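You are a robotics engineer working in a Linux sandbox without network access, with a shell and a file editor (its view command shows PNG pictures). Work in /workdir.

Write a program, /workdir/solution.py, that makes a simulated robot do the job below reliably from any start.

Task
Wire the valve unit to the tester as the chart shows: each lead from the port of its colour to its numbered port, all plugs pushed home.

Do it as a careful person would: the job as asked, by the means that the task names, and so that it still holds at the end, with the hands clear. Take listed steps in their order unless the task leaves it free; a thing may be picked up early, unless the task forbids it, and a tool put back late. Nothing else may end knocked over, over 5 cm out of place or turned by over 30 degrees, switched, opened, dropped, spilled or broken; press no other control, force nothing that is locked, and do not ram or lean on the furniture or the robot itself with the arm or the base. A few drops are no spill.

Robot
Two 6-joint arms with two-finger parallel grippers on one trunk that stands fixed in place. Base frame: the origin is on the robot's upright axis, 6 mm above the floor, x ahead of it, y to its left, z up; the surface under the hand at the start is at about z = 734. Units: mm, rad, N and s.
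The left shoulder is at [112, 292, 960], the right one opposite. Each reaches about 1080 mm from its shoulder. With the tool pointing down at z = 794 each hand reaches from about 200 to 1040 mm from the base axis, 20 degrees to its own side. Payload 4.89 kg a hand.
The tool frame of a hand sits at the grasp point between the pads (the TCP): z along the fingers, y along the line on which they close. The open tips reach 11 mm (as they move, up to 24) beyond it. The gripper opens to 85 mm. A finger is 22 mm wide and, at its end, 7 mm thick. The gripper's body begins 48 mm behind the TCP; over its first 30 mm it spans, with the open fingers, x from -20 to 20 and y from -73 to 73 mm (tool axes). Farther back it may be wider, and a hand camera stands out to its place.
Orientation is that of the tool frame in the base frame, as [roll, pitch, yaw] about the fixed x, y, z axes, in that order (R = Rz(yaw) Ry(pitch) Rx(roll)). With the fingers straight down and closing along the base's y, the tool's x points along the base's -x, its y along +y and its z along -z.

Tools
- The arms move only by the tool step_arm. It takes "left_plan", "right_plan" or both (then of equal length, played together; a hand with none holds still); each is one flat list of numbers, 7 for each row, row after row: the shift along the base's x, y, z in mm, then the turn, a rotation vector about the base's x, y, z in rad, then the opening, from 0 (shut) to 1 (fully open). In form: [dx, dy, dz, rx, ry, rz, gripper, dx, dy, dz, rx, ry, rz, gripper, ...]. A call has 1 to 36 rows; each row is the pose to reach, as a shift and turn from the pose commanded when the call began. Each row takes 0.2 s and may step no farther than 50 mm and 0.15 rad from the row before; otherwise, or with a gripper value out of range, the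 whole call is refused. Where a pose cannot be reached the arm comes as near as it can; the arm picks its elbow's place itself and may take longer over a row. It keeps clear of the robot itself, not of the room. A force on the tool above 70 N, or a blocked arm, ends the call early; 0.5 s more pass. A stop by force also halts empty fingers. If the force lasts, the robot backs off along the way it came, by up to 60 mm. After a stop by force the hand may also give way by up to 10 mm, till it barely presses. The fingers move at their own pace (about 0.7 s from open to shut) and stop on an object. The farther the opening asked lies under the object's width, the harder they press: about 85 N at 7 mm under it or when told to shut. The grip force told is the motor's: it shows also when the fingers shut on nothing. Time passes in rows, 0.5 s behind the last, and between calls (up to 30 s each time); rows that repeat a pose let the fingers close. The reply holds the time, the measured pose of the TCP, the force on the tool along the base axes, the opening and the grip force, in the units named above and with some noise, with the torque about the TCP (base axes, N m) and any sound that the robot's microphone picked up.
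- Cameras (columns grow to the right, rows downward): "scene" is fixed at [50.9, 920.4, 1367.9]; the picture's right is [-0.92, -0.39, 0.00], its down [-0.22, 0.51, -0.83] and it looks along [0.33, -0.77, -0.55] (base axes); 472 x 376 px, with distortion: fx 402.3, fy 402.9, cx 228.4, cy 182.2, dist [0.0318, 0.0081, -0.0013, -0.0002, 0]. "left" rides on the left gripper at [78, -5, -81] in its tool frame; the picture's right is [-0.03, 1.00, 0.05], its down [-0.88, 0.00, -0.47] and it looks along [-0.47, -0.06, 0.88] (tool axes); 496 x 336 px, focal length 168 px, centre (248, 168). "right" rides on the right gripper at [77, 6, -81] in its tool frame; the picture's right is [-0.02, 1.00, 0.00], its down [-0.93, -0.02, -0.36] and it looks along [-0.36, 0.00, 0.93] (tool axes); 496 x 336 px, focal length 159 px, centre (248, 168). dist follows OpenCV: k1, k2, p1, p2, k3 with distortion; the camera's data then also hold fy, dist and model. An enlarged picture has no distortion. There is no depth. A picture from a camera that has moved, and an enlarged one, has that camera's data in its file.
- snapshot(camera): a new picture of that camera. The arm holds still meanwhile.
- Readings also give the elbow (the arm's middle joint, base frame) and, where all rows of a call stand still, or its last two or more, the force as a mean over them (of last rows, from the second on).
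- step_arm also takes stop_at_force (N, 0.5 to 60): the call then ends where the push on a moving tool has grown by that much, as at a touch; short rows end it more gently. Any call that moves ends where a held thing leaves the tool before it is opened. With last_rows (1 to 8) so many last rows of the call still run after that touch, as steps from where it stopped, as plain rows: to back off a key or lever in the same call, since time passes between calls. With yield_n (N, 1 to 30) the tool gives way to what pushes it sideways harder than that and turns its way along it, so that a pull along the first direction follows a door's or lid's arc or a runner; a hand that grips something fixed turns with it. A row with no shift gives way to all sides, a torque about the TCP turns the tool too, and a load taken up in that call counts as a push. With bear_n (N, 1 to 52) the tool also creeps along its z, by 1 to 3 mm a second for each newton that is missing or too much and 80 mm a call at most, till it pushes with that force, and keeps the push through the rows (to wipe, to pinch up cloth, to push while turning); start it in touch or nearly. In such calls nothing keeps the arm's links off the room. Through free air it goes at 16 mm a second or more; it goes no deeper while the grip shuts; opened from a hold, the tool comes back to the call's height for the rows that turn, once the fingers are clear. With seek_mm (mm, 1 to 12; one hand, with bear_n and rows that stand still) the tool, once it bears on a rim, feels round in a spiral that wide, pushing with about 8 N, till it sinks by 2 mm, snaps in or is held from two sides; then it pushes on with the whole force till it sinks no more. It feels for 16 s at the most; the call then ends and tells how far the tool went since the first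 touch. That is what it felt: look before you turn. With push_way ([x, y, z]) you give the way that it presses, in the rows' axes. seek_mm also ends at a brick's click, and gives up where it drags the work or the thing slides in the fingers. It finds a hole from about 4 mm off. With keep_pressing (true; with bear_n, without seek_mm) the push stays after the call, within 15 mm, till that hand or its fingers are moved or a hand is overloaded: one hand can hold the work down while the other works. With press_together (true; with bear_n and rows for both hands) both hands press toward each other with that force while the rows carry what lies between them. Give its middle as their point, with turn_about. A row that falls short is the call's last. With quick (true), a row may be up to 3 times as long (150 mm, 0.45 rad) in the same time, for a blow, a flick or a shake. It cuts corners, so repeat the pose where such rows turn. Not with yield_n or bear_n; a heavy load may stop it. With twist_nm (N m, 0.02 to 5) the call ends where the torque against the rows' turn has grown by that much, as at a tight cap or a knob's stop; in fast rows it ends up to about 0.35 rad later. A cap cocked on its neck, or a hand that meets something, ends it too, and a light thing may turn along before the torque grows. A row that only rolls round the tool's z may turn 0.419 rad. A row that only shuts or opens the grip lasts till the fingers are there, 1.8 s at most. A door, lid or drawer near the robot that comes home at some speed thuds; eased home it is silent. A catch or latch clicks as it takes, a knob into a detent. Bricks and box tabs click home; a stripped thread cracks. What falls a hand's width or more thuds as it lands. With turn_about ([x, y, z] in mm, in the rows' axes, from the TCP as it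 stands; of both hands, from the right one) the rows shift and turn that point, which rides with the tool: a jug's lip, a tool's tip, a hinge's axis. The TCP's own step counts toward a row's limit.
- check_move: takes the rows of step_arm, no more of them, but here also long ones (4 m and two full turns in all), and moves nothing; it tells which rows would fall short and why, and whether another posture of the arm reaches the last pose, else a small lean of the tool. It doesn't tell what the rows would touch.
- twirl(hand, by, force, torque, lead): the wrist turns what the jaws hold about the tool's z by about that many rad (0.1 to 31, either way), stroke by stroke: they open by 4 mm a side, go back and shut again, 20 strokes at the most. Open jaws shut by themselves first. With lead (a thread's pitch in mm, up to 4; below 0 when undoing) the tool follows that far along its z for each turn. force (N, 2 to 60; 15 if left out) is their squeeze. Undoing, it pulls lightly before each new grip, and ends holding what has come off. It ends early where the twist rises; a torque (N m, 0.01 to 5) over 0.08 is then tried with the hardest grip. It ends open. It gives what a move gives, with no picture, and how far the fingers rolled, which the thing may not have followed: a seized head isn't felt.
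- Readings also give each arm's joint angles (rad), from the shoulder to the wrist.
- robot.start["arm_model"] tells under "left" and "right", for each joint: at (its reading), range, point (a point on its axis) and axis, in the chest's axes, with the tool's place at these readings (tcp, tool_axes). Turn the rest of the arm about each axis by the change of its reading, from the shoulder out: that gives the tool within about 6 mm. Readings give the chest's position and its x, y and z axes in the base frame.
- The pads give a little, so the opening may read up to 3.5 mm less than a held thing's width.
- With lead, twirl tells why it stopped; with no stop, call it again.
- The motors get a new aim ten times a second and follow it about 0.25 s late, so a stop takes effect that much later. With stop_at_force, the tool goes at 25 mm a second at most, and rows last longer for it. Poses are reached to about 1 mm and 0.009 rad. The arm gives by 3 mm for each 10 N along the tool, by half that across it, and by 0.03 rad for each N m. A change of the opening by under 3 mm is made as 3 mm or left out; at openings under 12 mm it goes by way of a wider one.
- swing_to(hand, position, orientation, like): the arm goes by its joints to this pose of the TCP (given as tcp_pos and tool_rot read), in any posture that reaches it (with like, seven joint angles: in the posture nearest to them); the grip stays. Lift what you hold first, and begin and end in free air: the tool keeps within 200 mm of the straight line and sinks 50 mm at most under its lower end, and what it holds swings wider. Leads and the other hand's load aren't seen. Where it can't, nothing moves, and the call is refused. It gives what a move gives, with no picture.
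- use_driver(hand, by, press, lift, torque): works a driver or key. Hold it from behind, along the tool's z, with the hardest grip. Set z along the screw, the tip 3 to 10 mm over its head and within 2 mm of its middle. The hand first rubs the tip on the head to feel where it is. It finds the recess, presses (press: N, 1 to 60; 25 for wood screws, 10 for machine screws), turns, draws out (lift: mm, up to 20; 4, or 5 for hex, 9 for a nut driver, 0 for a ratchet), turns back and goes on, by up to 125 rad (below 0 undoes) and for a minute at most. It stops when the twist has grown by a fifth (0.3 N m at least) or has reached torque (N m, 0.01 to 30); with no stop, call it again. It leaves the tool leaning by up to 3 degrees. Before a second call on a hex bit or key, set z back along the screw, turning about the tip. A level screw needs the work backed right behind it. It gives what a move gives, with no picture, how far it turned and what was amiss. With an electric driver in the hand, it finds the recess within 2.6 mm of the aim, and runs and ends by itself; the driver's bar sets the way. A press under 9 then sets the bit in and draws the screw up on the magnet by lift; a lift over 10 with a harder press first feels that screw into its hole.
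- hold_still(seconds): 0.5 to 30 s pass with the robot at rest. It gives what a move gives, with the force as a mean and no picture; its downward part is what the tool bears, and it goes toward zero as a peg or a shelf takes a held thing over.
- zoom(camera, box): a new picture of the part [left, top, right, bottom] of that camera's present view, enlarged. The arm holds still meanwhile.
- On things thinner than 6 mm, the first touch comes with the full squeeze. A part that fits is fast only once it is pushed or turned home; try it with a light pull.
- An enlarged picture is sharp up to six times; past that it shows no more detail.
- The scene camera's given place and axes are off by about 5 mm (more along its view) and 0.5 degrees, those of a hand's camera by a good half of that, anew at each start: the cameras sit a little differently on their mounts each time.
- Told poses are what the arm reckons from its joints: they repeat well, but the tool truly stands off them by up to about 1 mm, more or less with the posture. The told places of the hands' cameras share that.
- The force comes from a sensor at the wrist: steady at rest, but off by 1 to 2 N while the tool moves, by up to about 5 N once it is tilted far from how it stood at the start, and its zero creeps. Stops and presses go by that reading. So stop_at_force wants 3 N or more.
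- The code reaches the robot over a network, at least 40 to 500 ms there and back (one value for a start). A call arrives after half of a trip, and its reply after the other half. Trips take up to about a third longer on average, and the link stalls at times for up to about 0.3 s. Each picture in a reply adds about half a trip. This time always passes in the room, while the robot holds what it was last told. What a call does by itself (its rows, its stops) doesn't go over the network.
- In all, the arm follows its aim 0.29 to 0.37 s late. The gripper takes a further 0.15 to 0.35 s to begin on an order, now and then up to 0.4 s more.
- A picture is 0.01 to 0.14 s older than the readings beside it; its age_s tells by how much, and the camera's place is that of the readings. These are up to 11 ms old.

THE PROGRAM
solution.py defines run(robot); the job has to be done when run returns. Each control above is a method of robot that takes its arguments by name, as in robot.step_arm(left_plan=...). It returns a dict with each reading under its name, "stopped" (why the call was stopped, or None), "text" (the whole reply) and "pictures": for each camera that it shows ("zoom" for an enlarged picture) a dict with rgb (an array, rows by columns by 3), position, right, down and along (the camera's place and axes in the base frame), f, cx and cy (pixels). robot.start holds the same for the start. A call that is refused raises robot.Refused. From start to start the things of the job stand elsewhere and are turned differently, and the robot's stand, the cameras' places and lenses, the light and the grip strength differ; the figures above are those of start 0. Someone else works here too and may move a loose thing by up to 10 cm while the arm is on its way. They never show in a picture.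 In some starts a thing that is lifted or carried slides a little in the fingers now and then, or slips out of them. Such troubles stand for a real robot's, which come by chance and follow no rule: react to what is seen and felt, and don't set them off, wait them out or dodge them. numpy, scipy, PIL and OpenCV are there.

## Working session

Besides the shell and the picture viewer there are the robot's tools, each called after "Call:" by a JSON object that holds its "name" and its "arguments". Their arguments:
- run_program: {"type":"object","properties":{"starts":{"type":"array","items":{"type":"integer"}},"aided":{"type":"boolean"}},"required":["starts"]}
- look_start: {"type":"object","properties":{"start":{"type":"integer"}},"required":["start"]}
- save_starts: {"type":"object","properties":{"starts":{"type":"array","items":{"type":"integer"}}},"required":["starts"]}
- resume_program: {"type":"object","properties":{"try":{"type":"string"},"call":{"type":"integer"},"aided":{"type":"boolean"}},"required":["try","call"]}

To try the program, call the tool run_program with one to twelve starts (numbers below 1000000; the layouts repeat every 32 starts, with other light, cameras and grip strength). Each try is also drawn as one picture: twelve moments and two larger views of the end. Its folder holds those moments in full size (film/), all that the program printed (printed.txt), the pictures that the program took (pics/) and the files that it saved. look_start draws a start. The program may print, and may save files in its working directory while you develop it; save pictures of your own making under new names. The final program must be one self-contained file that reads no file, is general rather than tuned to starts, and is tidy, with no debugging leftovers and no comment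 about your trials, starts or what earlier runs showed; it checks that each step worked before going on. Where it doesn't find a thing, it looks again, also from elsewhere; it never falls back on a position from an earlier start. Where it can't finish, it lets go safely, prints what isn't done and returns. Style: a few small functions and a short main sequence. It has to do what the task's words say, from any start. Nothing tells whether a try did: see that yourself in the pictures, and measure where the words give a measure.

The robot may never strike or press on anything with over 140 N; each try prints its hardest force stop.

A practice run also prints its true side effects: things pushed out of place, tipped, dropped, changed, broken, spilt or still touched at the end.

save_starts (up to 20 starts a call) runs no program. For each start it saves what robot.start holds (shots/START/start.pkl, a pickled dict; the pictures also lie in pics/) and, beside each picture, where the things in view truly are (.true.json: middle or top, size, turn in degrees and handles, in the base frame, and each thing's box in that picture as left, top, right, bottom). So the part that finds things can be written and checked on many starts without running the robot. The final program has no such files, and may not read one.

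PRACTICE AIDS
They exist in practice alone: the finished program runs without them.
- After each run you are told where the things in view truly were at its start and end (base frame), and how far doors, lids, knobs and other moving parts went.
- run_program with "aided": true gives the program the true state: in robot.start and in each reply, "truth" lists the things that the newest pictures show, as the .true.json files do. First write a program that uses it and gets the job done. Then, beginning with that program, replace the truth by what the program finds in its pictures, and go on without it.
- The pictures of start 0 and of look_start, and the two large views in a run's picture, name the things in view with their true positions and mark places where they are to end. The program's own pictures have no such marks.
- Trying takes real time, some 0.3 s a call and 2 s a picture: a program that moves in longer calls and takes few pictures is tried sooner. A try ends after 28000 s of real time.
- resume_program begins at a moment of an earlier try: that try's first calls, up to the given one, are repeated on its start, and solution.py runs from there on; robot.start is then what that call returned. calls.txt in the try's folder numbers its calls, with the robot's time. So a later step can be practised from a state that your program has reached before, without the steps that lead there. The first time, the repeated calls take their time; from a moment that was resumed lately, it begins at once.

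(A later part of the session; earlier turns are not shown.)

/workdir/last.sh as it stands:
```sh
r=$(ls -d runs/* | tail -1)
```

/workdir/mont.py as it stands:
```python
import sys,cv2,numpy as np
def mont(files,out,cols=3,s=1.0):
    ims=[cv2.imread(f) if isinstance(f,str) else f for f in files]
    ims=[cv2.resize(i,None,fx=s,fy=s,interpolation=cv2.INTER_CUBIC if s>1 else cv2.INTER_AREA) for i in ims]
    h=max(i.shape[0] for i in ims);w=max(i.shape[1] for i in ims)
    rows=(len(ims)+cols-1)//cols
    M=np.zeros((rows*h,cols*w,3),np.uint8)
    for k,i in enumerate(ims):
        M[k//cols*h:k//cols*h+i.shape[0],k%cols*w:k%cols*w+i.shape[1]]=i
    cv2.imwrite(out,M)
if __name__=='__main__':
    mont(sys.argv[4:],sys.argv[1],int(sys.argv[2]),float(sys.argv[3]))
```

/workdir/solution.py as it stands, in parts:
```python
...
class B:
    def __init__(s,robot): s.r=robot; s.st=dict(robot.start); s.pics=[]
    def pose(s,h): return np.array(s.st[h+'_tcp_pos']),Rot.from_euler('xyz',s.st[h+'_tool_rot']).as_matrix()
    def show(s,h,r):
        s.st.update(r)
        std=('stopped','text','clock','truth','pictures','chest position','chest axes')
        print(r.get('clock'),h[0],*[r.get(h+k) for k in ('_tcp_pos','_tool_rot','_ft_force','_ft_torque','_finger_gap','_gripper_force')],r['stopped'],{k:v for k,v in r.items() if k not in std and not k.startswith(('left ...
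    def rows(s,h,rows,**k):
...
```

Call:
{"name": "resume_program", "arguments": {"try": "runs/004_start0", "call": 26, "aided": true}}

```text
start 0: the program ran to its end; ended at 114 s after 42 calls; force stops 0; side effects: none; picture: runs/006_start0/film.png
truly, at the start (base frame, mm): red test lead middle [405.0, 278.0, 738.0]; red test plug middle [464.0, 583.0, 742.0], turned -67.0 degrees; red test plug middle [432.0, -6.0, 742.0], turned -111.0 degrees; blue test lead middle [265.0, 122.0, 740.0]; blue test plug middle [233.0, 407.0, 742.0], turned -23.0 degrees; blue test plug middle [285.0, -143.0, 743.0], turned -142.0 degrees; yellow test lead middle [317.0, 98.0, 737.0]; yellow test plug middle [310.0, 412.0, 742.0], turned -126.0 degrees; yellow test plug middle [318.0, -215.0, 742.0], turned -24.0 degrees; green test lead middle [437.0, 174.0, 737.0]; green test plug middle [323.0, 465.0, 742.0], turned -98.0 degrees; green test plug middle [508.0, -131.0, 742.0], turned -19.0 degrees; purple test lead middle [330.0, 159.0, 740.0]; purple test plug middle [272.0, 449.0, 742.0], turned -118.0 degrees; purple test plug middle [341.0, -138.0, 742.0], turned 24.0 degrees; lead chart middle [814.0, 110.0, 885.0], turned -87.0 degrees
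truly, at the end (base frame, mm): red test lead middle [408.0, 291.0, 746.0]; red test plug middle [464.0, 583.0, 742.0], turned -5.0 degrees; red test plug middle [509.0, 115.0, 792.0], turned 3.0 degrees; blue test lead middle [266.0, 122.0, 740.0]; blue test plug middle [233.0, 407.0, 742.0], turned -62.0 degrees; blue test plug middle [285.0, -143.0, 743.0], turned -142.0 degrees; yellow test lead middle [317.0, 98.0, 737.0]; yellow test plug middle [310.0, 412.0, 742.0], turned -126.0 degrees; yellow test plug middle [318.0, -215.0, 742.0], turned -30.0 degrees; green test lead middle [437.0, 174.0, 737.0]; green test plug middle [323.0, 465.0, 742.0], turned -93.0 degrees; green test plug middle [508.0, -131.0, 742.0], turned -11.0 degrees; purple test lead middle [330.0, 160.0, 741.0]; purple test plug middle [272.0, 449.0, 742.0], turned -31.0 degrees; purple test plug middle [341.0, -138.0, 742.0], turned -3.0 degrees; lead chart middle [814.0, 110.0, 885.0], turned -87.0 degrees
```

```bash
cd /workdir; . last.sh; cat $r/log.txt | cut -c1-400; python3 mont.py v/a.png 3 1 $(ls $r/pics/*zoom.png | tail -5)
```

```text
38.9 r [499.8, 117.9, 812.2] [-3.142, 0.0, -3.105] [-0.1, -0.4, -0.5] [0.03, -0.03, 0.03] 15.0 85.0 None {}
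51.1 r [507.2, 116.2, 809.1] [-3.119, -0.021, -3.11] [-1.3, 0.7, 0.1] [-0.08, -0.04, 0.01] 15.0 84.5 stopped in row 3 (right hand): it sank and bears again, or is held from two sides; the commanded pose is now the measured one {'the right tool went since the first touch': [3.6, -2.1, -2.6], 'stopped in row 3 (right hand)': 'it sank and bears again, or is held from two sides; the commanded pose is 
    [([506.0, 115.0, 791.0], 89)]
54.6 r [507.3, 116.3, 809.2] [-3.117, -0.024, -3.112] [-6.1, -3.1, 1.5] [-0.1, 0.04, -0.05] 15.0 84.7 None {}
56.2 r [507.4, 116.3, 809.3] [-3.116, -0.03, -3.11] [-12.4, -4.1, 2.6] [-0.11, 0.14, -0.07] 15.0 84.9 None {}
57.9 r [507.9, 116.2, 809.3] [-3.115, -0.033, -3.11] [-16.4, -4.4, 3.3] [-0.08, 0.23, -0.06] 15.0 84.1 None {}
59.6 r [508.0, 116.3, 809.3] [-3.114, -0.037, -3.11] [-20.0, -5.2, 4.7] [-0.15, 0.31, -0.09] 15.0 85.2 None {}
61.2 r [510.4, 116.2, 809.5] [-3.115, -0.037, -3.11] [-19.0, -4.6, 4.6] [-0.13, 0.22, -0.06] 15.0 84.4 None {}
63.0 r [511.4, 116.1, 809.6] [-3.114, -0.037, -3.11] [-19.7, -4.9, 5.0] [-0.14, 0.28, -0.07] 15.0 84.7 None {}
64.7 r [511.6, 116.1, 809.6] [-3.113, -0.042, -3.11] [-26.0, -5.6, 6.3] [-0.18, 0.36, -0.09] 15.0 84.7 None {}
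66.4 r [512.3, 116.1, 809.3] [-3.114, -0.045, -3.108] [-31.1, -6.7, 7.1] [-0.14, 0.46, -0.06] 15.0 84.6 None {'heard': 'snap'}
68.0 r [512.3, 116.1, 809.3] [-3.114, -0.045, -3.108] [-35.4, -8.6, 7.8] [-0.1, 0.39, -0.04] 15.0 84.1 None {}
69.8 r [512.3, 116.1, 809.3] [-3.114, -0.047, -3.108] [-41.8, -8.9, 8.8] [-0.13, 0.35, -0.05] 15.0 84.9 None {}
71.5 r [512.4, 116.1, 809.3] [-3.114, -0.049, -3.108] [-48.0, -9.6, 10.1] [-0.14, 0.32, -0.06] 15.0 85.1 None {}
73.2 r [512.4, 116.1, 809.3] [-3.114, -0.049, -3.108] [-54.0, -13.2, 13.5] [-0.14, 0.31, -0.09] 15.0 84.5 None {}
74.9 r [512.4, 116.1, 809.3] [-3.112, -0.051, -3.108] [-60.4, -13.9, 14.5] [-0.1, 0.27, -0.12] 15.0 84.5 None {}
    [([511.0, 115.0, 791.0], 87)]
77.8 r [512.4, 116.1, 809.3] [-3.112, -0.047, -3.109] [-48.8, -10.0, 12.2] [-0.16, 0.3, -0.08] 15.0 84.6 None {}
79.5 r [512.3, 116.1, 809.3] [-3.114, -0.044, -3.108] [-38.5, -10.1, 8.6] [-0.15, 0.3, -0.05] 15.0 84.7 None {}
81.2 r [512.2, 116.1, 809.2] [-3.114, -0.04, -3.108] [-26.4, -5.2, 6.4] [-0.25, 0.27, -0.01] 15.0 84.9 None {}
82.8 r [512.1, 116.1, 809.1] [-3.115, -0.031, -3.11] [-14.2, -4.9, 3.5] [-0.1, 0.2, -0.05] 15.0 84.5 None {}
84.5 r [512.0, 116.1, 809.0] [-3.117, -0.025, -3.112] [-6.5, -3.2, 1.7] [-0.13, 0.08, -0.06] 15.0 84.4 None {}
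86.2 r [511.6, 116.1, 808.9] [-3.118, -0.016, -3.112] [6.0, -2.2, -1.0] [-0.1, -0.07, -0.02] 15.0 85.5 None {}
87.9 r [511.4, 116.0, 808.8] [-3.121, -0.006, -3.112] [17.3, 0.7, -3.3] [-0.05, -0.25, 0.02] 15.0 84.3 None {}
89.6 r [511.2, 116.0, 808.7] [-3.121, 0.004, -3.114] [27.1, 0.1, -5.1] [-0.05, -0.46, 0.0] 15.0 84.4 None {}
91.2 r [497.2, 116.5, 808.5] [-3.119, -0.021, -3.11] [0.0, 0.1, 0.2] [-0.04, -0.02, 0.01] 15.0 84.4 None {'heard': 'pop'}
    [([496.0, 116.0, 790.0], 89)]
93.3 r [499.3, 115.0, 810.4] [-3.138, 0.004, -3.109] [0.0, 0.2, 0.0] [-0.04, -0.01, 0.01] 15.0 84.4 None {}
103.1 r [512.4, 115.7, 811.0] [3.141, -0.164, -3.107] [-4.9, -2.1, 3.0] [0.03, -0.11, 0.04] 15.0 84.7 stopped in row 3 (right hand): it sank and bears again, or is held from two sides; the commanded pose is now the measured one {'the right tool went since the first touch': [7.0, 0.4, 1.5], 'stopped in row 3 (right hand)': 'it sank and bears again, or is held from two sides; the commanded pose is n
    [([509.0, 115.0, 793.0], 81)]
106.1 r [512.4, 115.7, 810.9] [-3.14, -0.163, -3.109] [-4.1, -2.0, 2.7] [0.04, -0.14, 0.01] 15.0 84.9 None {}
108.6 r [512.3, 115.6, 810.9] [-3.14, -0.16, -3.108] [0.0, -0.1, 0.3] [0.0, -0.01, 0.01] 25.5 0.1 None {}
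110.9 r [510.5, 115.9, 840.5] [-3.138, -0.167, -3.108] [0.4, -0.2, 0.5] [0.02, 0.05, -0.01] 25.5 0.0 None {}
112.7 r [596.4, 118.0, 891.2] [3.14, 0.001, -3.107] [-0.3, 0.2, 0.4] [-0.05, -0.03, 0.0] 85.3 0.0 None {}
    [([509.0, 115.0, 792.0], 86)]
```

View /workdir/v/a.png

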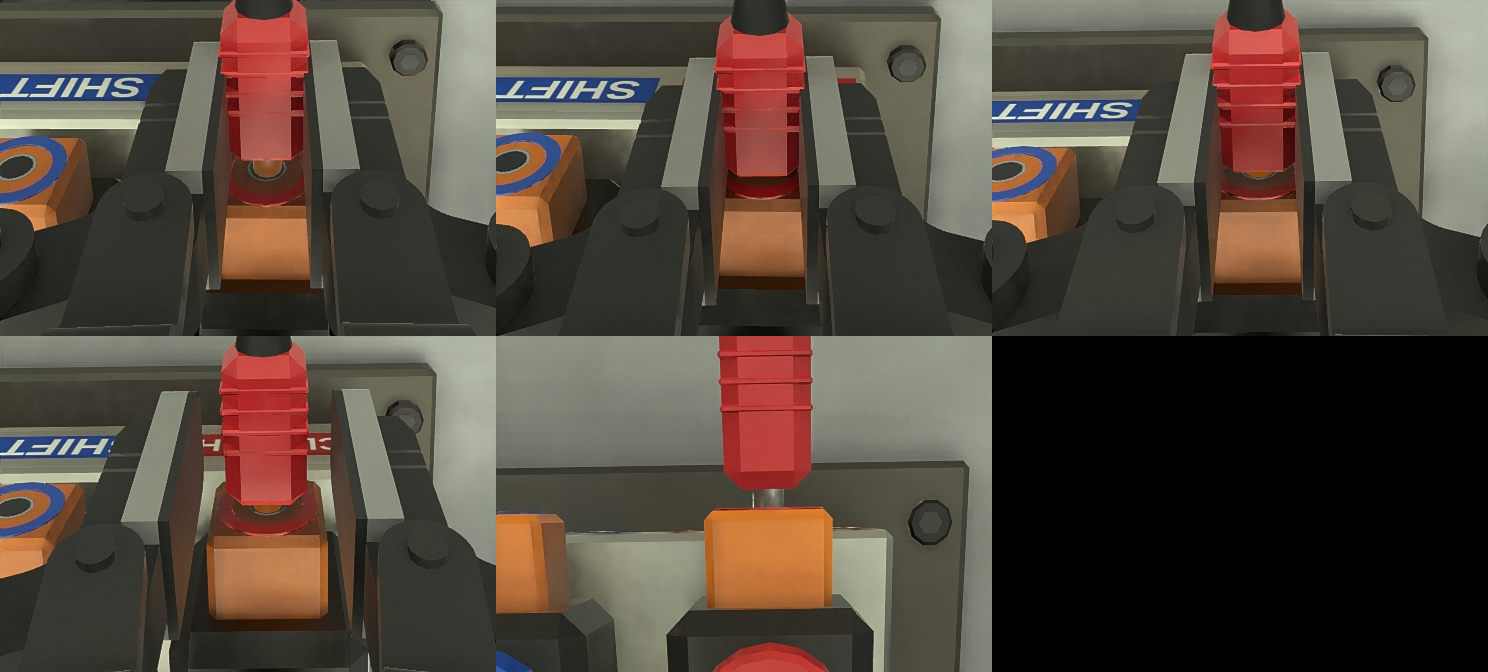

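```bash
cd /workdir; python3 mont.py v/a.png 4 0.9 $(for s in 1 2 3 5 6 7 8 11; do echo shots/$s/pics/000_{right,left}.png; done)
```

```text
(no output)
```

View /workdir/v/a.png

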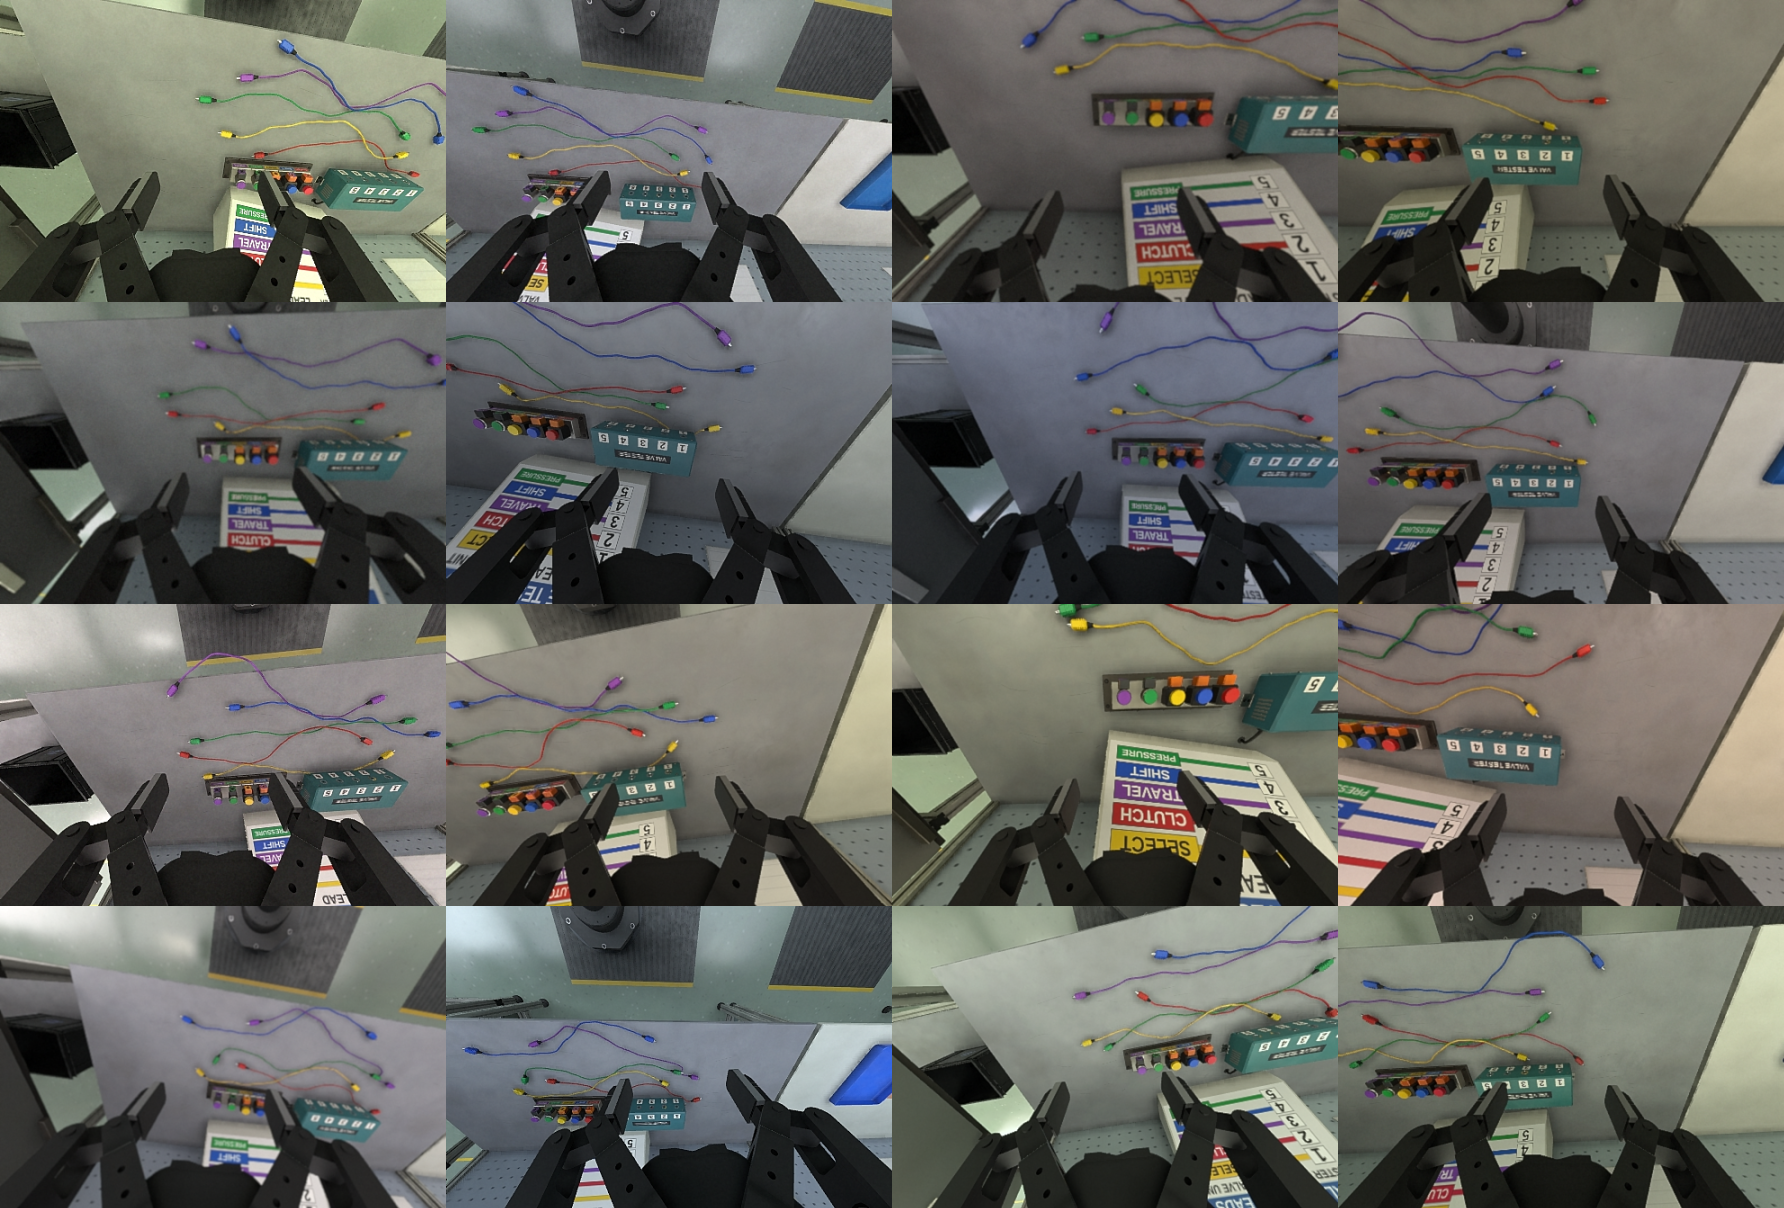

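```bash
cd /workdir; mkdir -p src; cat > src/a_core.py <<'E'
"""Wires the valve unit to the tester as the chart shows. Units: mm, rad, N."""
import itertools

import cv2
import numpy as np
from scipy import ndimage
from scipy.optimize import least_squares
from scipy.spatial.transform import Rotation

UP = np.array([0.0, 0.0, 1.0])
FINGERS_DOWN = np.diag([-1.0, 1.0, -1.0])
HUES = {"red": 356, "yellow": 47, "green": 138, "blue": 222, "purple": 280, "orange": 23, "teal": 186}
LEADS = ("red", "yellow", "green", "blue", "purple")
BENCH_GUESS = 740.0     # only aims the first pictures; the height is measured after that
PITCH = 50.0            # between neighbouring ports
TRAVEL = 140.0          # TCP height over the bench that clears units and plugs
TIPS = 24.0             # fingertips beyond the TCP when nearly shut


class Failed(Exception):
    """A step did not work out."""


# ---------------------------------------------------------------- geometry

def unit(v):
    return v / np.linalg.norm(v)


def heading(yaw):
    return np.array([np.cos(yaw), np.sin(yaw), 0.0])


def attitude(yaw, pitch=0.0, roll=0.0):
    """Columns: forward, left and up of a thing with this yaw, nose-up pitch and roll."""
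    return Rotation.from_euler("ZYX", [yaw, -pitch, roll]).as_matrix()


def triangulate(eyes, points):
    """The point nearest to the sight lines from eyes through points."""
    across = [np.eye(3) - np.outer(unit(p - e), unit(p - e)) for e, p in zip(eyes, points)]
    return np.linalg.solve(sum(across), sum(m @ e for m, e in zip(across, eyes)))


def even_row(points):
    """The evenly spaced row nearest to the ordered points, and their misfit in steps."""
    index = np.arange(len(points))
    step, first = np.polyfit(index, np.array(points), 1)
    row = first + np.outer(index, step)
    return row, np.linalg.norm(row - points, axis=1).max() / np.linalg.norm(step)


# ---------------------------------------------------------------- pictures

def colour_mask(rgb, name, saturation=0.38):
    hue, sat, value = cv2.split(cv2.cvtColor(rgb, cv2.COLOR_RGB2HSV))
    off = np.abs((hue[..., None] - list(HUES.values()) + 180) % 360 - 180)
    return (off.argmin(-1) == list(HUES).index(name)) & (sat > saturation) & (sat * value > 0.06)


class View:
    """A white-balanced picture with its camera: eye, and axes (rows: right, down, along)."""

    def __init__(self, picture, gains, shift, turn):
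        self.rgb = (picture["rgb"] * gains / 255).astype(np.float32)
        told = np.array([picture["right"], picture["down"], picture["along"]])
        self.eye = picture["position"] + shift @ told
        self.axes = Rotation.from_rotvec(turn).as_matrix() @ told
        self.f, self.centre = picture["f"], np.array([picture["cx"], picture["cy"]]) - 0.5

    def project(self, points):
        q = (points - self.eye) @ self.axes.T
        return self.centre + self.f * q[..., :2] / np.maximum(q[..., 2:], 1.0)


class Sheet:
    """A view redrawn true to scale on a plane: rows run along u and columns along v."""

    def __init__(self, view, middle, u, v, reach, grain):
        self.u, self.v, self.grain = u, v, grain
        a, b = (np.arange(-r, r + grain / 2, grain) for r in reach)
        self.points = middle + a[:, None, None] * u + b[None, :, None] * v
        self.rgb = cv2.remap(view.rgb, view.project(self.points).astype(np.float32), None, cv2.INTER_LINEAR)

    def point(self, row, column):
        return self.points[0, 0] + self.grain * (row * self.u + column * self.v)

    def blobs(self, mask, least, most, thickness=0.0):
        """Middles of the patches with an area in this range, largest first, thin parts left out."""
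        size = int(thickness / self.grain) | 1
        disc = cv2.getStructuringElement(cv2.MORPH_ELLIPSE, (size, size))
        mask = cv2.morphologyEx(mask.astype(np.uint8), cv2.MORPH_OPEN, disc)
        _, _, stats, middles = cv2.connectedComponentsWithStats(mask)
        areas = stats[:, cv2.CC_STAT_AREA] * self.grain ** 2
        return [self.point(*middles[i, ::-1]) for i in np.argsort(-areas) if i and least < areas[i] < most]


def level_sheet(view, middle, yaw, reach, grain):
    return Sheet(view, middle, heading(yaw), heading(yaw + np.pi / 2), reach, grain)


# ---------------------------------------------------------------- one arm with its camera

class Hand:
    def __init__(self, robot, side):
        self.robot, self.side, self.reply = robot, side, robot.start
        self.aim, self.angles, self.opening = self.read("tcp_pos"), self.read_angles(), 85.0
        picture = robot.start["pictures"][side]
        frame = attitude(*self.angles)
        self.lens = (picture["position"] - self.aim) @ frame
        self.lens_axes = np.array([picture["right"], picture["down"], picture["along"]]) @ frame
        self.f, self.size = picture["f"], np.array(picture["rgb"].shape[1::-1])
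        self.shift, self.turn, self.gains = np.zeros(3), np.zeros(3), np.ones(3)

    def read(self, name):
        return np.array(self.reply[f"{self.side}_{name}"], float)

    def nearest_yaw(self, yaw):
        """The same heading, counted so that it lies within half a turn of the wrist's middle."""
        arm = self.read("joint angles")[0] * (-1 if self.side == "left" else 1)
        return arm + (yaw - arm + np.pi) % (2 * np.pi) - np.pi

    def read_angles(self):
        frame = Rotation.from_euler("xyz", self.read("tool_rot")).as_matrix() @ FINGERS_DOWN
        yaw, pitch, roll = Rotation.from_matrix(frame).as_euler("ZYX")
        return np.array([self.nearest_yaw(yaw), -pitch, roll])

    def plan(self, poses):
        back = attitude(*self.angles).T
        rows = [[*(p[:3] - self.aim), *Rotation.from_matrix(attitude(*p[3:]) @ back).as_rotvec(), self.opening / 85]
                for p in poses]
        return {f"{self.side}_plan": np.ravel(rows).tolist()}

    def move(self, place=None, angles=None, opening=None, step=40.0, rest=1, **options):
        """Goes straight to a pose (angles: yaw, pitch, roll). False if it was stopped or fell short."""
        self.opening = self.opening if opening is None else opening
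        start = np.r_[self.aim, self.angles]
        goal = np.r_[self.aim if place is None else place, self.angles if angles is None else angles]
        count = int(max(np.linalg.norm((goal - start)[:3]) / step, np.abs(goal - start)[3:].sum() / 0.14)) + 1
        poses = list(np.linspace(start, goal, count + 1)[1:]) + [goal] * rest
        for first in range(0, len(poses), 22):
            part = poses[first:first + 22]
            self.reply = self.robot.step_arm(**self.plan(part), **options)
            self.aim, self.angles = part[-1][:3], part[-1][3:]
            off = self.read("tcp_pos") - self.aim
            loaded = np.linalg.norm(self.read("ft_force")) > 4
            if self.reply["stopped"] or "out of reach" in self.reply["text"] or (np.linalg.norm(off) > 4 and not loaded):
                self.aim, self.angles = self.read("tcp_pos"), self.read_angles()
                return False
            if not loaded:
                self.aim = self.aim + 0.25 * off
                self.angles = self.angles + 0.25 * (self.read_angles() - self.angles)
        return True

    def peer(self, point, distance, angles, slant=0.4):
        """Brings the camera this far from a point, seen at a slant from the fingers' direction."""
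        sight = distance * np.array([np.sin(slant), 0.0, -np.cos(slant)])
        return self.move(point - attitude(*angles) @ (self.lens + sight), angles, rest=2)

    def look(self, points=None):
        """A picture enlarged so that it just holds the points."""
        low, high = np.zeros(2), self.size
        if points is not None:
            q = ((points - self.read("tcp_pos")) @ attitude(*self.read_angles()) - self.lens) @ self.lens_axes.T
            pixels = np.clip(self.size / 2 + self.f * q[:, :2] / np.maximum(q[:, 2:], 1.0), 0, self.size)
            half = self.size / 2 * np.clip((np.ptp(pixels, axis=0) / self.size).max(), 1 / 6, 1)
            middle = np.clip((pixels.min(0) + pixels.max(0)) / 2, half, self.size - half)
            low, high = middle - half, middle + half
        reply = self.robot.zoom(camera=self.side, box=[int(round(x)) for x in (*low, *high)])
        return View(reply["pictures"]["zoom"], self.gains, self.shift, self.turn)

    def balance_white(self, rgb):
        """Takes the prevailing tone of a picture, that of the bench, as grey from now on."""
        pixels = rgb[rgb.min(-1) > 0.15]
        self.gains = self.gains / np.median(pixels / pixels.mean(1, keepdims=True), axis=0)


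def box(middle, yaw, reach):
    """The corners of an upright box."""
    return middle + (np.array(list(itertools.product((-1, 1), repeat=3))) * reach) @ attitude(yaw).T


E
cat > src/b_survey.py <<'E'
# ---------------------------------------------------------------- the units and the chart

def row_yaw(row):
    """The heading into a unit whose row runs from left to right."""
    along = row[0] - row[-1]
    return np.arctan2(-along[0], along[1])


def best_row(choices, direction, limit):
    """Of some sets of five points, the most even row: its order along the direction, and its points."""
    rows = []
    for points in map(np.array, choices):
        order = np.argsort(points @ direction)
        rows.append((even_row(points[order])[1], order, points[order]))
    misfit, order, points = min(rows, key=lambda row: row[0], default=(np.inf, None, None))
    return (order, points) if misfit < limit else None


def spot_tester(hand):
    """Roughly where the middle of the teal tester is."""
    home = hand.aim
    hand.balance_white(hand.look().rgb[:hand.size[1] // 2])
    for shift in ((0, 0, 0), (-80, 120, 0), (60, -60, 0), (-150, 0, 0)):
        hand.move(home + shift, (0, 0.2, 0))
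        sheet = level_sheet(hand.look(), np.array([700.0, 250.0, BENCH_GUESS + 80]), 0.0, (450, 600), 3.0)
        teal = ndimage.binary_closing(colour_mask(sheet.rgb, "teal", 0.3), iterations=3)
        found = sheet.blobs(ndimage.binary_fill_holes(teal), 10000, 80000, 25)
        if found:
            return found[0]
    raise Failed("the tester was not found")


def see_labels(sheet):
    """The white number labels on the tester's top."""
    teal = colour_mask(sheet.rgb, "teal", 0.22)
    if not teal.any():
        return None
    white = ndimage.binary_fill_holes(teal) & ~teal & (sheet.rgb.min(-1) > np.median(sheet.rgb[teal].max(-1)))
    labels = sheet.blobs(ndimage.binary_fill_holes(ndimage.binary_closing(white, iterations=3)), 350, 1300, 12)
    return best_row(itertools.combinations(labels[:10], 5), -sheet.v, 0.1)


def see_caps(sheet):
    """The coloured caps on the valve unit."""
    caps = [sheet.blobs(colour_mask(sheet.rgb, colour, 0.3), 200, 1000, 12)[:4] for colour in LEADS]
    return best_row(itertools.product(*caps), -sheet.v, 0.2)


def locate_row(hand, middle, yaw, see):
    """Places a row of five marks on top of a unit from two sides. Gives their order and points."""
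    eyes, rows = [], []
    for ahead, aside in ((0, 60), (0, -60), (-50, 0), (30, 130), (30, -130), (-80, 80)):
        hand.peer(middle + attitude(yaw) @ (ahead, aside, 0), 260, (yaw, 0, 0), slant=0.3)
        view = hand.look(box(middle, yaw, (90, 190, 0)))
        found = see(level_sheet(view, middle, yaw, (110, 220), 1.0))
        if found:
            eyes.append(view.eye)
            rows.append(found[1])
        if len(rows) == 2:
            return found[0], np.array([triangulate(eyes, pair) for pair in zip(*rows)])
    raise Failed("the marks on a unit were not found")


E
cat > src/dev.py <<'E'

import pickle as _pk, traceback as _tb
_f=open('log.txt','w')
def print(*a):
    _f.write(' '.join(map(str,a))+'\n');_f.flush()
np.set_printoptions(precision=2,suppress=True,linewidth=200)
class _Rec:
    def __init__(s,r):
        s._r=r; s.start=r.start; s.Refused=r.Refused; s.log=[('start',{},dict(r.start))]; s.n=0
    def __getattr__(s,name):
        def f(**k):
            r=getattr(s._r,name)(**k); s.log.append((name,k,dict(r))); s.n+=1
            if name=='step_arm':
                h='left' if 'left_plan' in k else 'right'
                std=('stopped','text','clock','truth','pictures','chest position','chest axes')
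                print('  #%d'%s.n,r.get('clock'),h[0],*[r.get(h+q) for q in ('_tcp_pos','_tool_rot','_ft_force','_finger_gap','_gripper_force')],(r['stopped'] or '')[:90],{a:str(v)[:110] for a,v in r.items() if a not in std and not a.startswith(('left_','right_','stopped in')) and 'joints allow' not in a} or '')
            else: print('  #%d'%s.n,name,k if name=='zoom' else r['text'][:200].replace('\n',' | '))
            return r
        return f
_run=run
def run(robot):
    rec=_Rec(robot)
    try: _run(rec)
    except Exception: print(_tb.format_exc())
    finally: _pk.dump(rec.log,open('rec.pkl','wb'))
E
cat > src/t1.py <<'E'
POSES=((230,(0,0.35,0)),(220,(0.7,0.35,0)),(220,(-0.7,0.35,0)),(230,(0,0.3,0.4)),(230,(0,0.3,-0.4)))
def run(robot):
    L,R=Hand(robot,'left'),Hand(robot,'right')
    hl,hr=L.aim,R.aim
    m=spot_tester(L); R.balance_white(R.look().rgb[:168]); print('tester',m,L.gains,R.gains)
    _,lab=locate_row(L,m,0.0,see_labels); yaw=row_yaw(lab); print('labels',lab.ravel(),yaw)
    pt=lab-17.5*heading(yaw)-33*UP
    for d,a in POSES:
        L.peer(pt[2],d,np.add(a,(yaw,0,0)),0.47); L.look(box(pt[2],yaw,(0,120,25)))
    for i in (0,4):
        L.peer(pt[i],175,(yaw,0,0),0.7); L.look(box(pt[i],yaw,(0,25,25)))
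    mid=pt[4]+attitude(yaw)@(0,-70,-56)
    L.move(mid+attitude(yaw)@(-150,300,300),(yaw,0,0)); L.look(box(mid+attitude(yaw)@(-160,230,0),yaw,(200,300,0)))
    o,cap=locate_row(R,pt[4]+attitude(yaw)@(37,-240,25),yaw,see_caps); y2=row_yaw(cap);print('caps',o,cap.ravel(),y2)
    pv=cap-37*heading(y2); pv[:,2]=pt[:,2].mean()
    for d,a in POSES:
        R.peer(pv[2],d,np.add(a,(y2,0,0)),0.47); R.look(box(pv[2],y2,(0,120,25)))
    for i in (0,4):
        R.peer(pv[i],175,(y2,0,0),0.7); R.look(box(pv[i],y2,(0,25,25)))
    R.move(mid+attitude(yaw)@(-30,-60,280),(yaw,0.7,0)); R.look(box(mid+attitude(yaw)@(280,0,180),yaw,(60,380,160)))
    R.move(mid+attitude(yaw)@(-150,-300,300),(yaw,0,0)); R.look(box(mid+attitude(yaw)@(-160,-230,0),yaw,(200,300,0)))
    _pk.dump((pt,yaw,pv,y2,mid,L.gains,R.gains),open('g.pkl','wb'))
E
cat src/a_core.py src/b_survey.py src/t1.py src/dev.py > solution.py
```

```text
(no output)
```

Call:
{"name": "run_program", "arguments": {"starts": [0,1,2,3,5,6,7,8], "aided": true}}

```text
start 0: the program ran to its end; ended at 72 s after 46 calls; force stops 0; side effects: none; picture: runs/007_start0/film.png
truly, at the start (base frame, mm): red test lead middle [405.0, 278.0, 738.0]; red test plug middle [464.0, 583.0, 742.0], turned -67.0 degrees; red test plug middle [432.0, -6.0, 742.0], turned -111.0 degrees; blue test lead middle [265.0, 122.0, 740.0]; blue test plug middle [233.0, 407.0, 742.0], turned -23.0 degrees; blue test plug middle [285.0, -143.0, 743.0], turned -142.0 degrees; yellow test lead middle [317.0, 98.0, 737.0]; yellow test plug middle [310.0, 412.0, 742.0], turned -126.0 degrees; yellow test plug middle [318.0, -215.0, 742.0], turned -24.0 degrees; green test lead middle [437.0, 174.0, 737.0]; green test plug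 middle [323.0, 465.0, 742.0], turned -98.0 degrees; green test plug middle [508.0, -131.0, 742.0], turned -19.0 degrees; purple test lead middle [330.0, 159.0, 740.0]; purple test plug middle [272.0, 449.0, 742.0], turned -118.0 degrees; purple test plug middle [341.0, -138.0, 742.0], turned 24.0 degrees; lead chart middle [814.0, 110.0, 885.0], turned -87.0 degrees
truly, at the end (base frame, mm): red test lead middle [405.0, 278.0, 738.0]; red test plug middle [464.0, 583.0, 742.0], turned -67.0 degrees; red test plug middle [432.0, -6.0, 742.0], turned -111.0 degrees; blue test lead middle [265.0, 122.0, 740.0]; blue test plug middle [233.0, 407.0, 742.0], turned -23.0 degrees; blue test plug middle [285.0, -143.0, 743.0], turned -142.0 degrees; yellow test lead middle [317.0, 98.0, 737.0]; yellow test plug middle [310.0, 412.0, 742.0], turned -126.0 degrees; yellow test plug middle [318.0, -215.0, 742.0], turned -24.0 degrees; green test lead middle [437.0, 174.0, 737.0]; green test plug middle [323.0, 465.0, 742.0], turned -98.0 degrees; green test plug middle [508.0, -131.0, 742.0], turned -19.0 degrees; purple test lead middle [330.0, 159.0, 740.0]; purple test plug middle [272.0, 449.0, 742.0], turned -118.0 degrees; purple test plug middle [341.0, -138.0, 742.0], turned 24.0 degrees

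start 1: the program ran to its end; ended at 71 s after 46 calls; force stops 0; side effects: none; picture: runs/007_start1/film.png
truly, at the start (base frame, mm): red test lead middle [790.0, 158.0, 749.0]; red test plug middle [875.0, 445.0, 754.0], turned -84.0 degrees; red test plug middle [801.0, -144.0, 754.0], turned 34.0 degrees; blue test lead middle [630.0, 153.0, 750.0]; blue test plug middle [741.0, 420.0, 754.0], turned -92.0 degrees; blue test plug middle [529.0, -131.0, 754.0], turned -172.0 degrees; yellow test lead middle [733.0, 52.0, 750.0]; yellow test plug middle [794.0, 338.0, 754.0], turned -71.0 degrees; yellow test plug middle [732.0, -247.0, 754.0], turned -61.0 degrees; green test lead middle [658.0, 5.0, 749.0]; green test plug middle [731.0, 300.0, 754.0], turned -109.0 degrees; green test plug middle [644.0, -303.0, 754.0], turned -86.0 degrees; purple test lead middle [608.0, 89.0, 749.0]; purple test plug middle [629.0, 381.0, 754.0], turned -128.0 degrees; purple test plug middle [593.0, -209.0, 754.0], turned -40.0 degrees
truly, at the end (base frame, mm): red test lead middle [790.0, 158.0, 749.0]; red test plug middle [875.0, 445.0, 754.0], turned -84.0 degrees; red test plug middle [801.0, -144.0, 754.0], turned 34.0 degrees; blue test lead middle [630.0, 153.0, 750.0]; blue test plug middle [741.0, 420.0, 754.0], turned -92.0 degrees; blue test plug middle [529.0, -131.0, 754.0], turned -172.0 degrees; yellow test lead middle [733.0, 52.0, 750.0]; yellow test plug middle [794.0, 338.0, 754.0], turned -71.0 degrees; yellow test plug middle [732.0, -247.0, 754.0], turned -61.0 degrees; green test lead middle [658.0, 5.0, 749.0]; green test plug middle [731.0, 300.0, 754.0], turned -109.0 degrees; green test plug middle [644.0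, -303.0, 754.0], turned -86.0 degrees; purple test lead middle [608.0, 89.0, 749.0]; purple test plug middle [629.0, 381.0, 754.0], turned -128.0 degrees; purple test plug middle [593.0, -209.0, 754.0], turned -40.0 degrees

start 2: the program ran to its end; ended at 64 s after 46 calls; force stops 0; side effects: none; picture: runs/007_start2/film.png
truly, at the start (base frame, mm): red test lead middle [441.0, 57.0, 746.0]; red test plug middle [495.0, 355.0, 750.0], turned -137.0 degrees; red test plug middle [339.0, -229.0, 750.0], turned 141.0 degrees; blue test lead middle [405.0, -143.0, 745.0]; blue test plug middle [397.0, 163.0, 750.0], turned -61.0 degrees; blue test plug middle [437.0, -438.0, 750.0], turned -57.0 degrees; yellow test lead middle [482.0, -72.0, 745.0]; yellow test plug middle [559.0, 229.0, 750.0], turned 154.0 degrees; yellow test plug middle [495.0, -380.0, 750.0], turned -12.0 degrees; green test lead middle [433.0, 8.0, 745.0]; green test plug middle [431.0, 323.0, 750.0], turned -132.0 degrees; green test plug middle [438.0, -306.0, 750.0], turned -47.0 degrees; purple test lead middle [333.0, -2.0, 745.0]; purple test plug middle [306.0, 294.0, 750.0], turned -134.0 degrees; purple test plug middle [258.0, -300.0, 750.0], turned -52.0 degrees; lead chart middle [834.0, -48.0, 907.0], turned -85.0 degrees
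truly, at the end (base frame, mm): red test lead middle [441.0, 57.0, 746.0]; red test plug middle [495.0, 355.0, 750.0], turned -137.0 degrees; red test plug middle [339.0, -229.0, 750.0], turned 141.0 degrees; blue test lead middle [405.0, -143.0, 745.0]; blue test plug middle [397.0, 163.0, 750.0], turned -61.0 degrees; blue test plug middle [437.0, -438.0, 750.0], turned -57.0 degrees; yellow test lead middle [482.0, -72.0, 745.0]; yellow test plug middle [559.0, 229.0, 750.0], turned 154.0 degrees; yellow test plug middle [495.0, -380.0, 750.0], turned -12.0 degrees; green test lead middle [433.0, 8.0, 745.0]; green test plug middle [431.0, 323.0, 750.0], turned -132.0 degrees; green test plug middle [438.0, -306.0, 750.0], turned -47.0 degrees; purple test lead middle [333.0, -2.0, 745.0]; purple test plug middle [306.0, 294.0, 750.0], turned -134.0 degrees; purple test plug middle [258.0, -300.0, 750.0], turned -52.0 degrees

start 3: the program ran to its end; ended at 62 s after 46 calls; force stops 0; side effects: none; picture: runs/007_start3/film.png
truly, at the start (base frame, mm): red test lead middle [586.0, -11.0, 746.0]; red test plug middle [574.0, 302.0, 750.0], turned -82.0 degrees; red test plug middle [556.0, -323.0, 750.0], turned 11.0 degrees; blue test lead middle [493.0, 154.0, 745.0]; blue test plug middle [521.0, 463.0, 750.0], turned -9.0 degrees; blue test plug middle [369.0, -121.0, 750.0], turned -142.0 degrees; yellow test lead middle [645.0, 122.0, 745.0]; yellow test plug middle [668.0, 417.0, 750.0], turned 14.0 degrees; yellow test plug middle [601.0, -179.0, 750.0], turned 119.0 degrees; green test lead middle [557.0, -40.0, 745.0]; green test plug middle [618.0, 262.0, 750.0], turned -118.0 degrees; green test plug middle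 [501.0, -336.0, 750.0], turned -76.0 degrees; purple test lead middle [431.0, 97.0, 745.0]; purple test plug middle [469.0, 396.0, 750.0], turned -159.0 degrees; purple test plug middle [387.0, -210.0, 750.0], turned -83.0 degrees
truly, at the end (base frame, mm): red test lead middle [586.0, -11.0, 746.0]; red test plug middle [574.0, 302.0, 750.0], turned -82.0 degrees; red test plug middle [556.0, -323.0, 750.0], turned 11.0 degrees; blue test lead middle [493.0, 154.0, 745.0]; blue test plug middle [521.0, 463.0, 750.0], turned -9.0 degrees; blue test plug middle [369.0, -121.0, 750.0], turned -142.0 degrees; yellow test lead middle [645.0, 122.0, 745.0]; yellow test plug middle [668.0, 417.0, 750.0], turned 14.0 degrees; yellow test plug middle [601.0, -179.0, 750.0], turned 119.0 degrees; green test lead middle [557.0, -40.0, 745.0]; green test plug middle [618.0, 262.0, 750.0], turned -118.0 degrees; green test plug middle [501.0, -336.0, 750.0], turned -76.0 degrees; purple test lead middle [431.0, 97.0, 745.0]; purple test plug middle [469.0, 396.0, 750.0], turned -159.0 degrees; purple test plug middle [387.0, -210.0, 750.0], turned -83.0 degrees

start 5: the program ran to its end; ended at 72 s after 46 calls; force stops 0; side effects: none; picture: runs/007_start5/film.png
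truly, at the start (base frame, mm): red test lead middle [559.0, 74.0, 745.0]; red test plug middle [562.0, 379.0, 748.0], turned -44.0 degrees; red test plug middle [610.0, -233.0, 748.0], turned -158.0 degrees; blue test lead middle [417.0, 58.0, 744.0]; blue test plug middle [408.0, 354.0, 748.0], turned -96.0 degrees; blue test plug middle [464.0, -245.0, 748.0], turned -45.0 degrees; yellow test lead middle [578.0, 157.0, 745.0]; yellow test plug middle [620.0, 469.0, 748.0], turned 177.0 degrees; yellow test plug middle [548.0, -156.0, 748.0], turned 110.0 degrees; green test lead middle [484.0, 204.0, 744.0]; green test plug middle [483.0, 485.0, 748.0], turned -98.0 degrees; green test plug middle [488.0, -92.0, 748.0], turned -61.0 degrees; purple test lead middle [335.0, 81.0, 741.0]; purple test plug middle [345.0, 370.0, 748.0], turned -125.0 degrees; purple test plug middle [360.0, -180.0, 748.0], turned 146.0 degrees
truly, at the end (base frame, mm): red test lead middle [559.0, 74.0, 745.0]; red test plug middle [562.0, 379.0, 748.0], turned -44.0 degrees; red test plug middle [610.0, -233.0, 748.0], turned -158.0 degrees; blue test lead middle [417.0, 58.0, 744.0]; blue test plug middle [408.0, 354.0, 748.0], turned -96.0 degrees; blue test plug middle [464.0, -245.0, 748.0], turned -45.0 degrees; yellow test lead middle [578.0, 157.0, 745.0]; yellow test plug middle [620.0, 469.0, 748.0], turned 177.0 degrees; yellow test plug middle [548.0, -156.0, 748.0], turned 110.0 degrees; green test lead middle [484.0, 204.0, 744.0]; green test plug middle [483.0, 485.0, 748.0], turned -98.0 degrees; green test plug middle [488.0, -92.0, 748.0], turned -61.0 degrees; purple test lead middle [335.0, 81.0, 741.0]; purple test plug middle [345.0, 370.0, 748.0], turned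 -125.0 degrees; purple test plug middle [360.0, -180.0, 748.0], turned 146.0 degrees

start 6: the program ran to its end; ended at 59 s after 46 calls; force stops 0; side effects: none; picture: runs/007_start6/film.png
truly, at the start (base frame, mm): red test lead middle [769.0, 6.0, 738.0]; red test plug middle [750.0, 290.0, 741.0], turned -78.0 degrees; red test plug middle [791.0, -284.0, 741.0], turned -72.0 degrees; blue test lead middle [678.0, 176.0, 738.0]; blue test plug middle [725.0, 482.0, 741.0], turned -148.0 degrees; blue test plug middle [647.0, -132.0, 741.0], turned -85.0 degrees; yellow test lead middle [856.0, 92.0, 737.0]; yellow test plug middle [792.0, 380.0, 741.0], turned 163.0 degrees; yellow test plug middle [879.0, -214.0, 741.0], turned -44.0 degrees; green test lead middle [713.0, 67.0, 737.0]; green test plug middle [683.0, 380.0, 742.0], turned -82.0 degrees; green test plug middle [746.0, -246.0, 741.0], turned -33.0 degrees; purple test lead middle [604.0, -23.0, 735.0]; purple test plug middle [625.0, 258.0, 742.0], turned -40.0 degrees; purple test plug middle [609.0, -290.0, 741.0], turned 154.0 degrees
truly, at the end (base frame, mm): red test lead middle [769.0, 6.0, 738.0]; red test plug middle [750.0, 290.0, 741.0], turned -78.0 degrees; red test plug middle [791.0, -284.0, 741.0], turned -72.0 degrees; blue test lead middle [678.0, 176.0, 738.0]; blue test plug middle [725.0, 482.0, 741.0], turned -148.0 degrees; blue test plug middle [647.0, -132.0, 741.0], turned -85.0 degrees; yellow test lead middle [856.0, 92.0, 737.0]; yellow test plug middle [792.0, 380.0, 741.0], turned 163.0 degrees; yellow test plug middle [879.0, -214.0, 741.0], turned -44.0 degrees; green test lead middle [713.0, 67.0, 737.0]; green test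 plug middle [683.0, 380.0, 742.0], turned -82.0 degrees; green test plug middle [746.0, -246.0, 741.0], turned -33.0 degrees; purple test lead middle [604.0, -23.0, 735.0]; purple test plug middle [625.0, 258.0, 742.0], turned -40.0 degrees; purple test plug middle [609.0, -290.0, 741.0], turned 154.0 degrees

start 7: the program ran to its end; ended at 55 s after 46 calls; force stops 0; side effects: none; picture: runs/007_start7/film.png
truly, at the start (base frame, mm): red test lead middle [455.0, 114.0, 735.0]; red test plug middle [399.0, 417.0, 740.0], turned -70.0 degrees; red test plug middle [389.0, -172.0, 740.0], turned -114.0 degrees; blue test lead middle [356.0, 197.0, 735.0]; blue test plug middle [302.0, 490.0, 740.0], turned -36.0 degrees; blue test plug middle [376.0, -95.0, 740.0], turned -91.0 degrees; yellow test lead middle [502.0, 12.0, 735.0]; yellow test plug middle [532.0, 298.0, 740.0], turned -97.0 degrees; yellow test plug middle [464.0, -285.0, 740.0], turned -66.0 degrees; green test lead middle [393.0, -1.0, 737.0]; green test plug middle [374.0, 294.0, 740.0], turned -97.0 degrees; green test plug middle [441.0, -303.0, 740.0], turned -162.0 degrees; purple test lead middle [296.0, 117.0, 735.0]; purple test plug middle [284.0, 408.0, 740.0], turned -130.0 degrees; purple test plug middle [334.0, -146.0, 740.0], turned -50.0 degrees; lead chart middle [808.0, -54.0, 896.0], turned -103.0 degrees
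truly, at the end (base frame, mm): red test lead middle [455.0, 114.0, 735.0]; red test plug middle [399.0, 417.0, 740.0], turned -70.0 degrees; red test plug middle [389.0, -172.0, 740.0], turned -114.0 degrees; blue test lead middle [356.0, 197.0, 735.0]; blue test plug middle [302.0, 490.0, 740.0], turned -36.0 degrees; blue test plug middle [376.0, -95.0, 740.0], turned -91.0 degrees; yellow test lead middle [502.0, 12.0, 735.0]; yellow test plug middle [532.0, 298.0, 740.0], turned -97.0 degrees; yellow test plug middle [464.0, -285.0, 740.0], turned -66.0 degrees; green test lead middle [393.0, -1.0, 737.0]; green test plug middle [374.0, 294.0, 740.0], turned -97.0 degrees; green test plug middle [441.0, -303.0, 740.0], turned -162.0 degrees; purple test lead middle [296.0, 117.0, 735.0]; purple test plug middle [284.0, 408.0, 740.0], turned -130.0 degrees; purple test plug middle [334.0, -146.0, 740.0], turned -50.0 degrees

start 8: the program ran to its end; ended at 59 s after 46 calls; force stops 0; side effects: none; picture: runs/007_start8/film.png
truly, at the start (base frame, mm): red test lead middle [808.0, 160.0, 739.0]; red test plug middle [895.0, 433.0, 743.0], turned -153.0 degrees; red test plug middle [729.0, -131.0, 743.0], turned 168.0 degrees; blue test lead middle [577.0, -19.0, 738.0]; blue test plug middle [596.0, 269.0, 743.0], turned -70.0 degrees; blue test plug middle [580.0, -316.0, 743.0], turned -76.0 degrees; yellow test lead middle [769.0, 16.0, 739.0]; yellow test plug middle [790.0, 303.0, 743.0], turned -37.0 degrees; yellow test plug middle [763.0, -276.0, 743.0], turned 89.0 degrees; green test lead middle [705.0, 57.0, 738.0]; green test plug middle [740.0, 355.0, 743.0], turned 69.0 degrees; green test plug middle [718.0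, -220.0, 743.0], turned -110.0 degrees; purple test lead middle [626.0, 170.0, 740.0]; purple test plug middle [771.0, 421.0, 744.0], turned 165.0 degrees; purple test plug middle [578.0, -111.0, 743.0], turned 15.0 degrees
truly, at the end (base frame, mm): red test lead middle [808.0, 160.0, 739.0]; red test plug middle [895.0, 433.0, 743.0], turned -153.0 degrees; red test plug middle [729.0, -131.0, 743.0], turned 168.0 degrees; blue test lead middle [577.0, -19.0, 738.0]; blue test plug middle [596.0, 269.0, 743.0], turned -70.0 degrees; blue test plug middle [580.0, -316.0, 743.0], turned -76.0 degrees; yellow test lead middle [769.0, 16.0, 739.0]; yellow test plug middle [790.0, 303.0, 743.0], turned -37.0 degrees; yellow test plug middle [763.0, -276.0, 743.0], turned 89.0 degrees; green test lead middle [705.0, 57.0, 738.0]; green test plug middle [740.0, 355.0, 743.0], turned 69.0 degrees; green test plug middle [718.0, -220.0, 743.0], turned -110.0 degrees; purple test lead middle [626.0, 170.0, 740.0]; purple test plug middle [771.0, 421.0, 744.0], turned 165.0 degrees; purple test plug middle [578.0, -111.0, 743.0], turned 15.0 degrees
```

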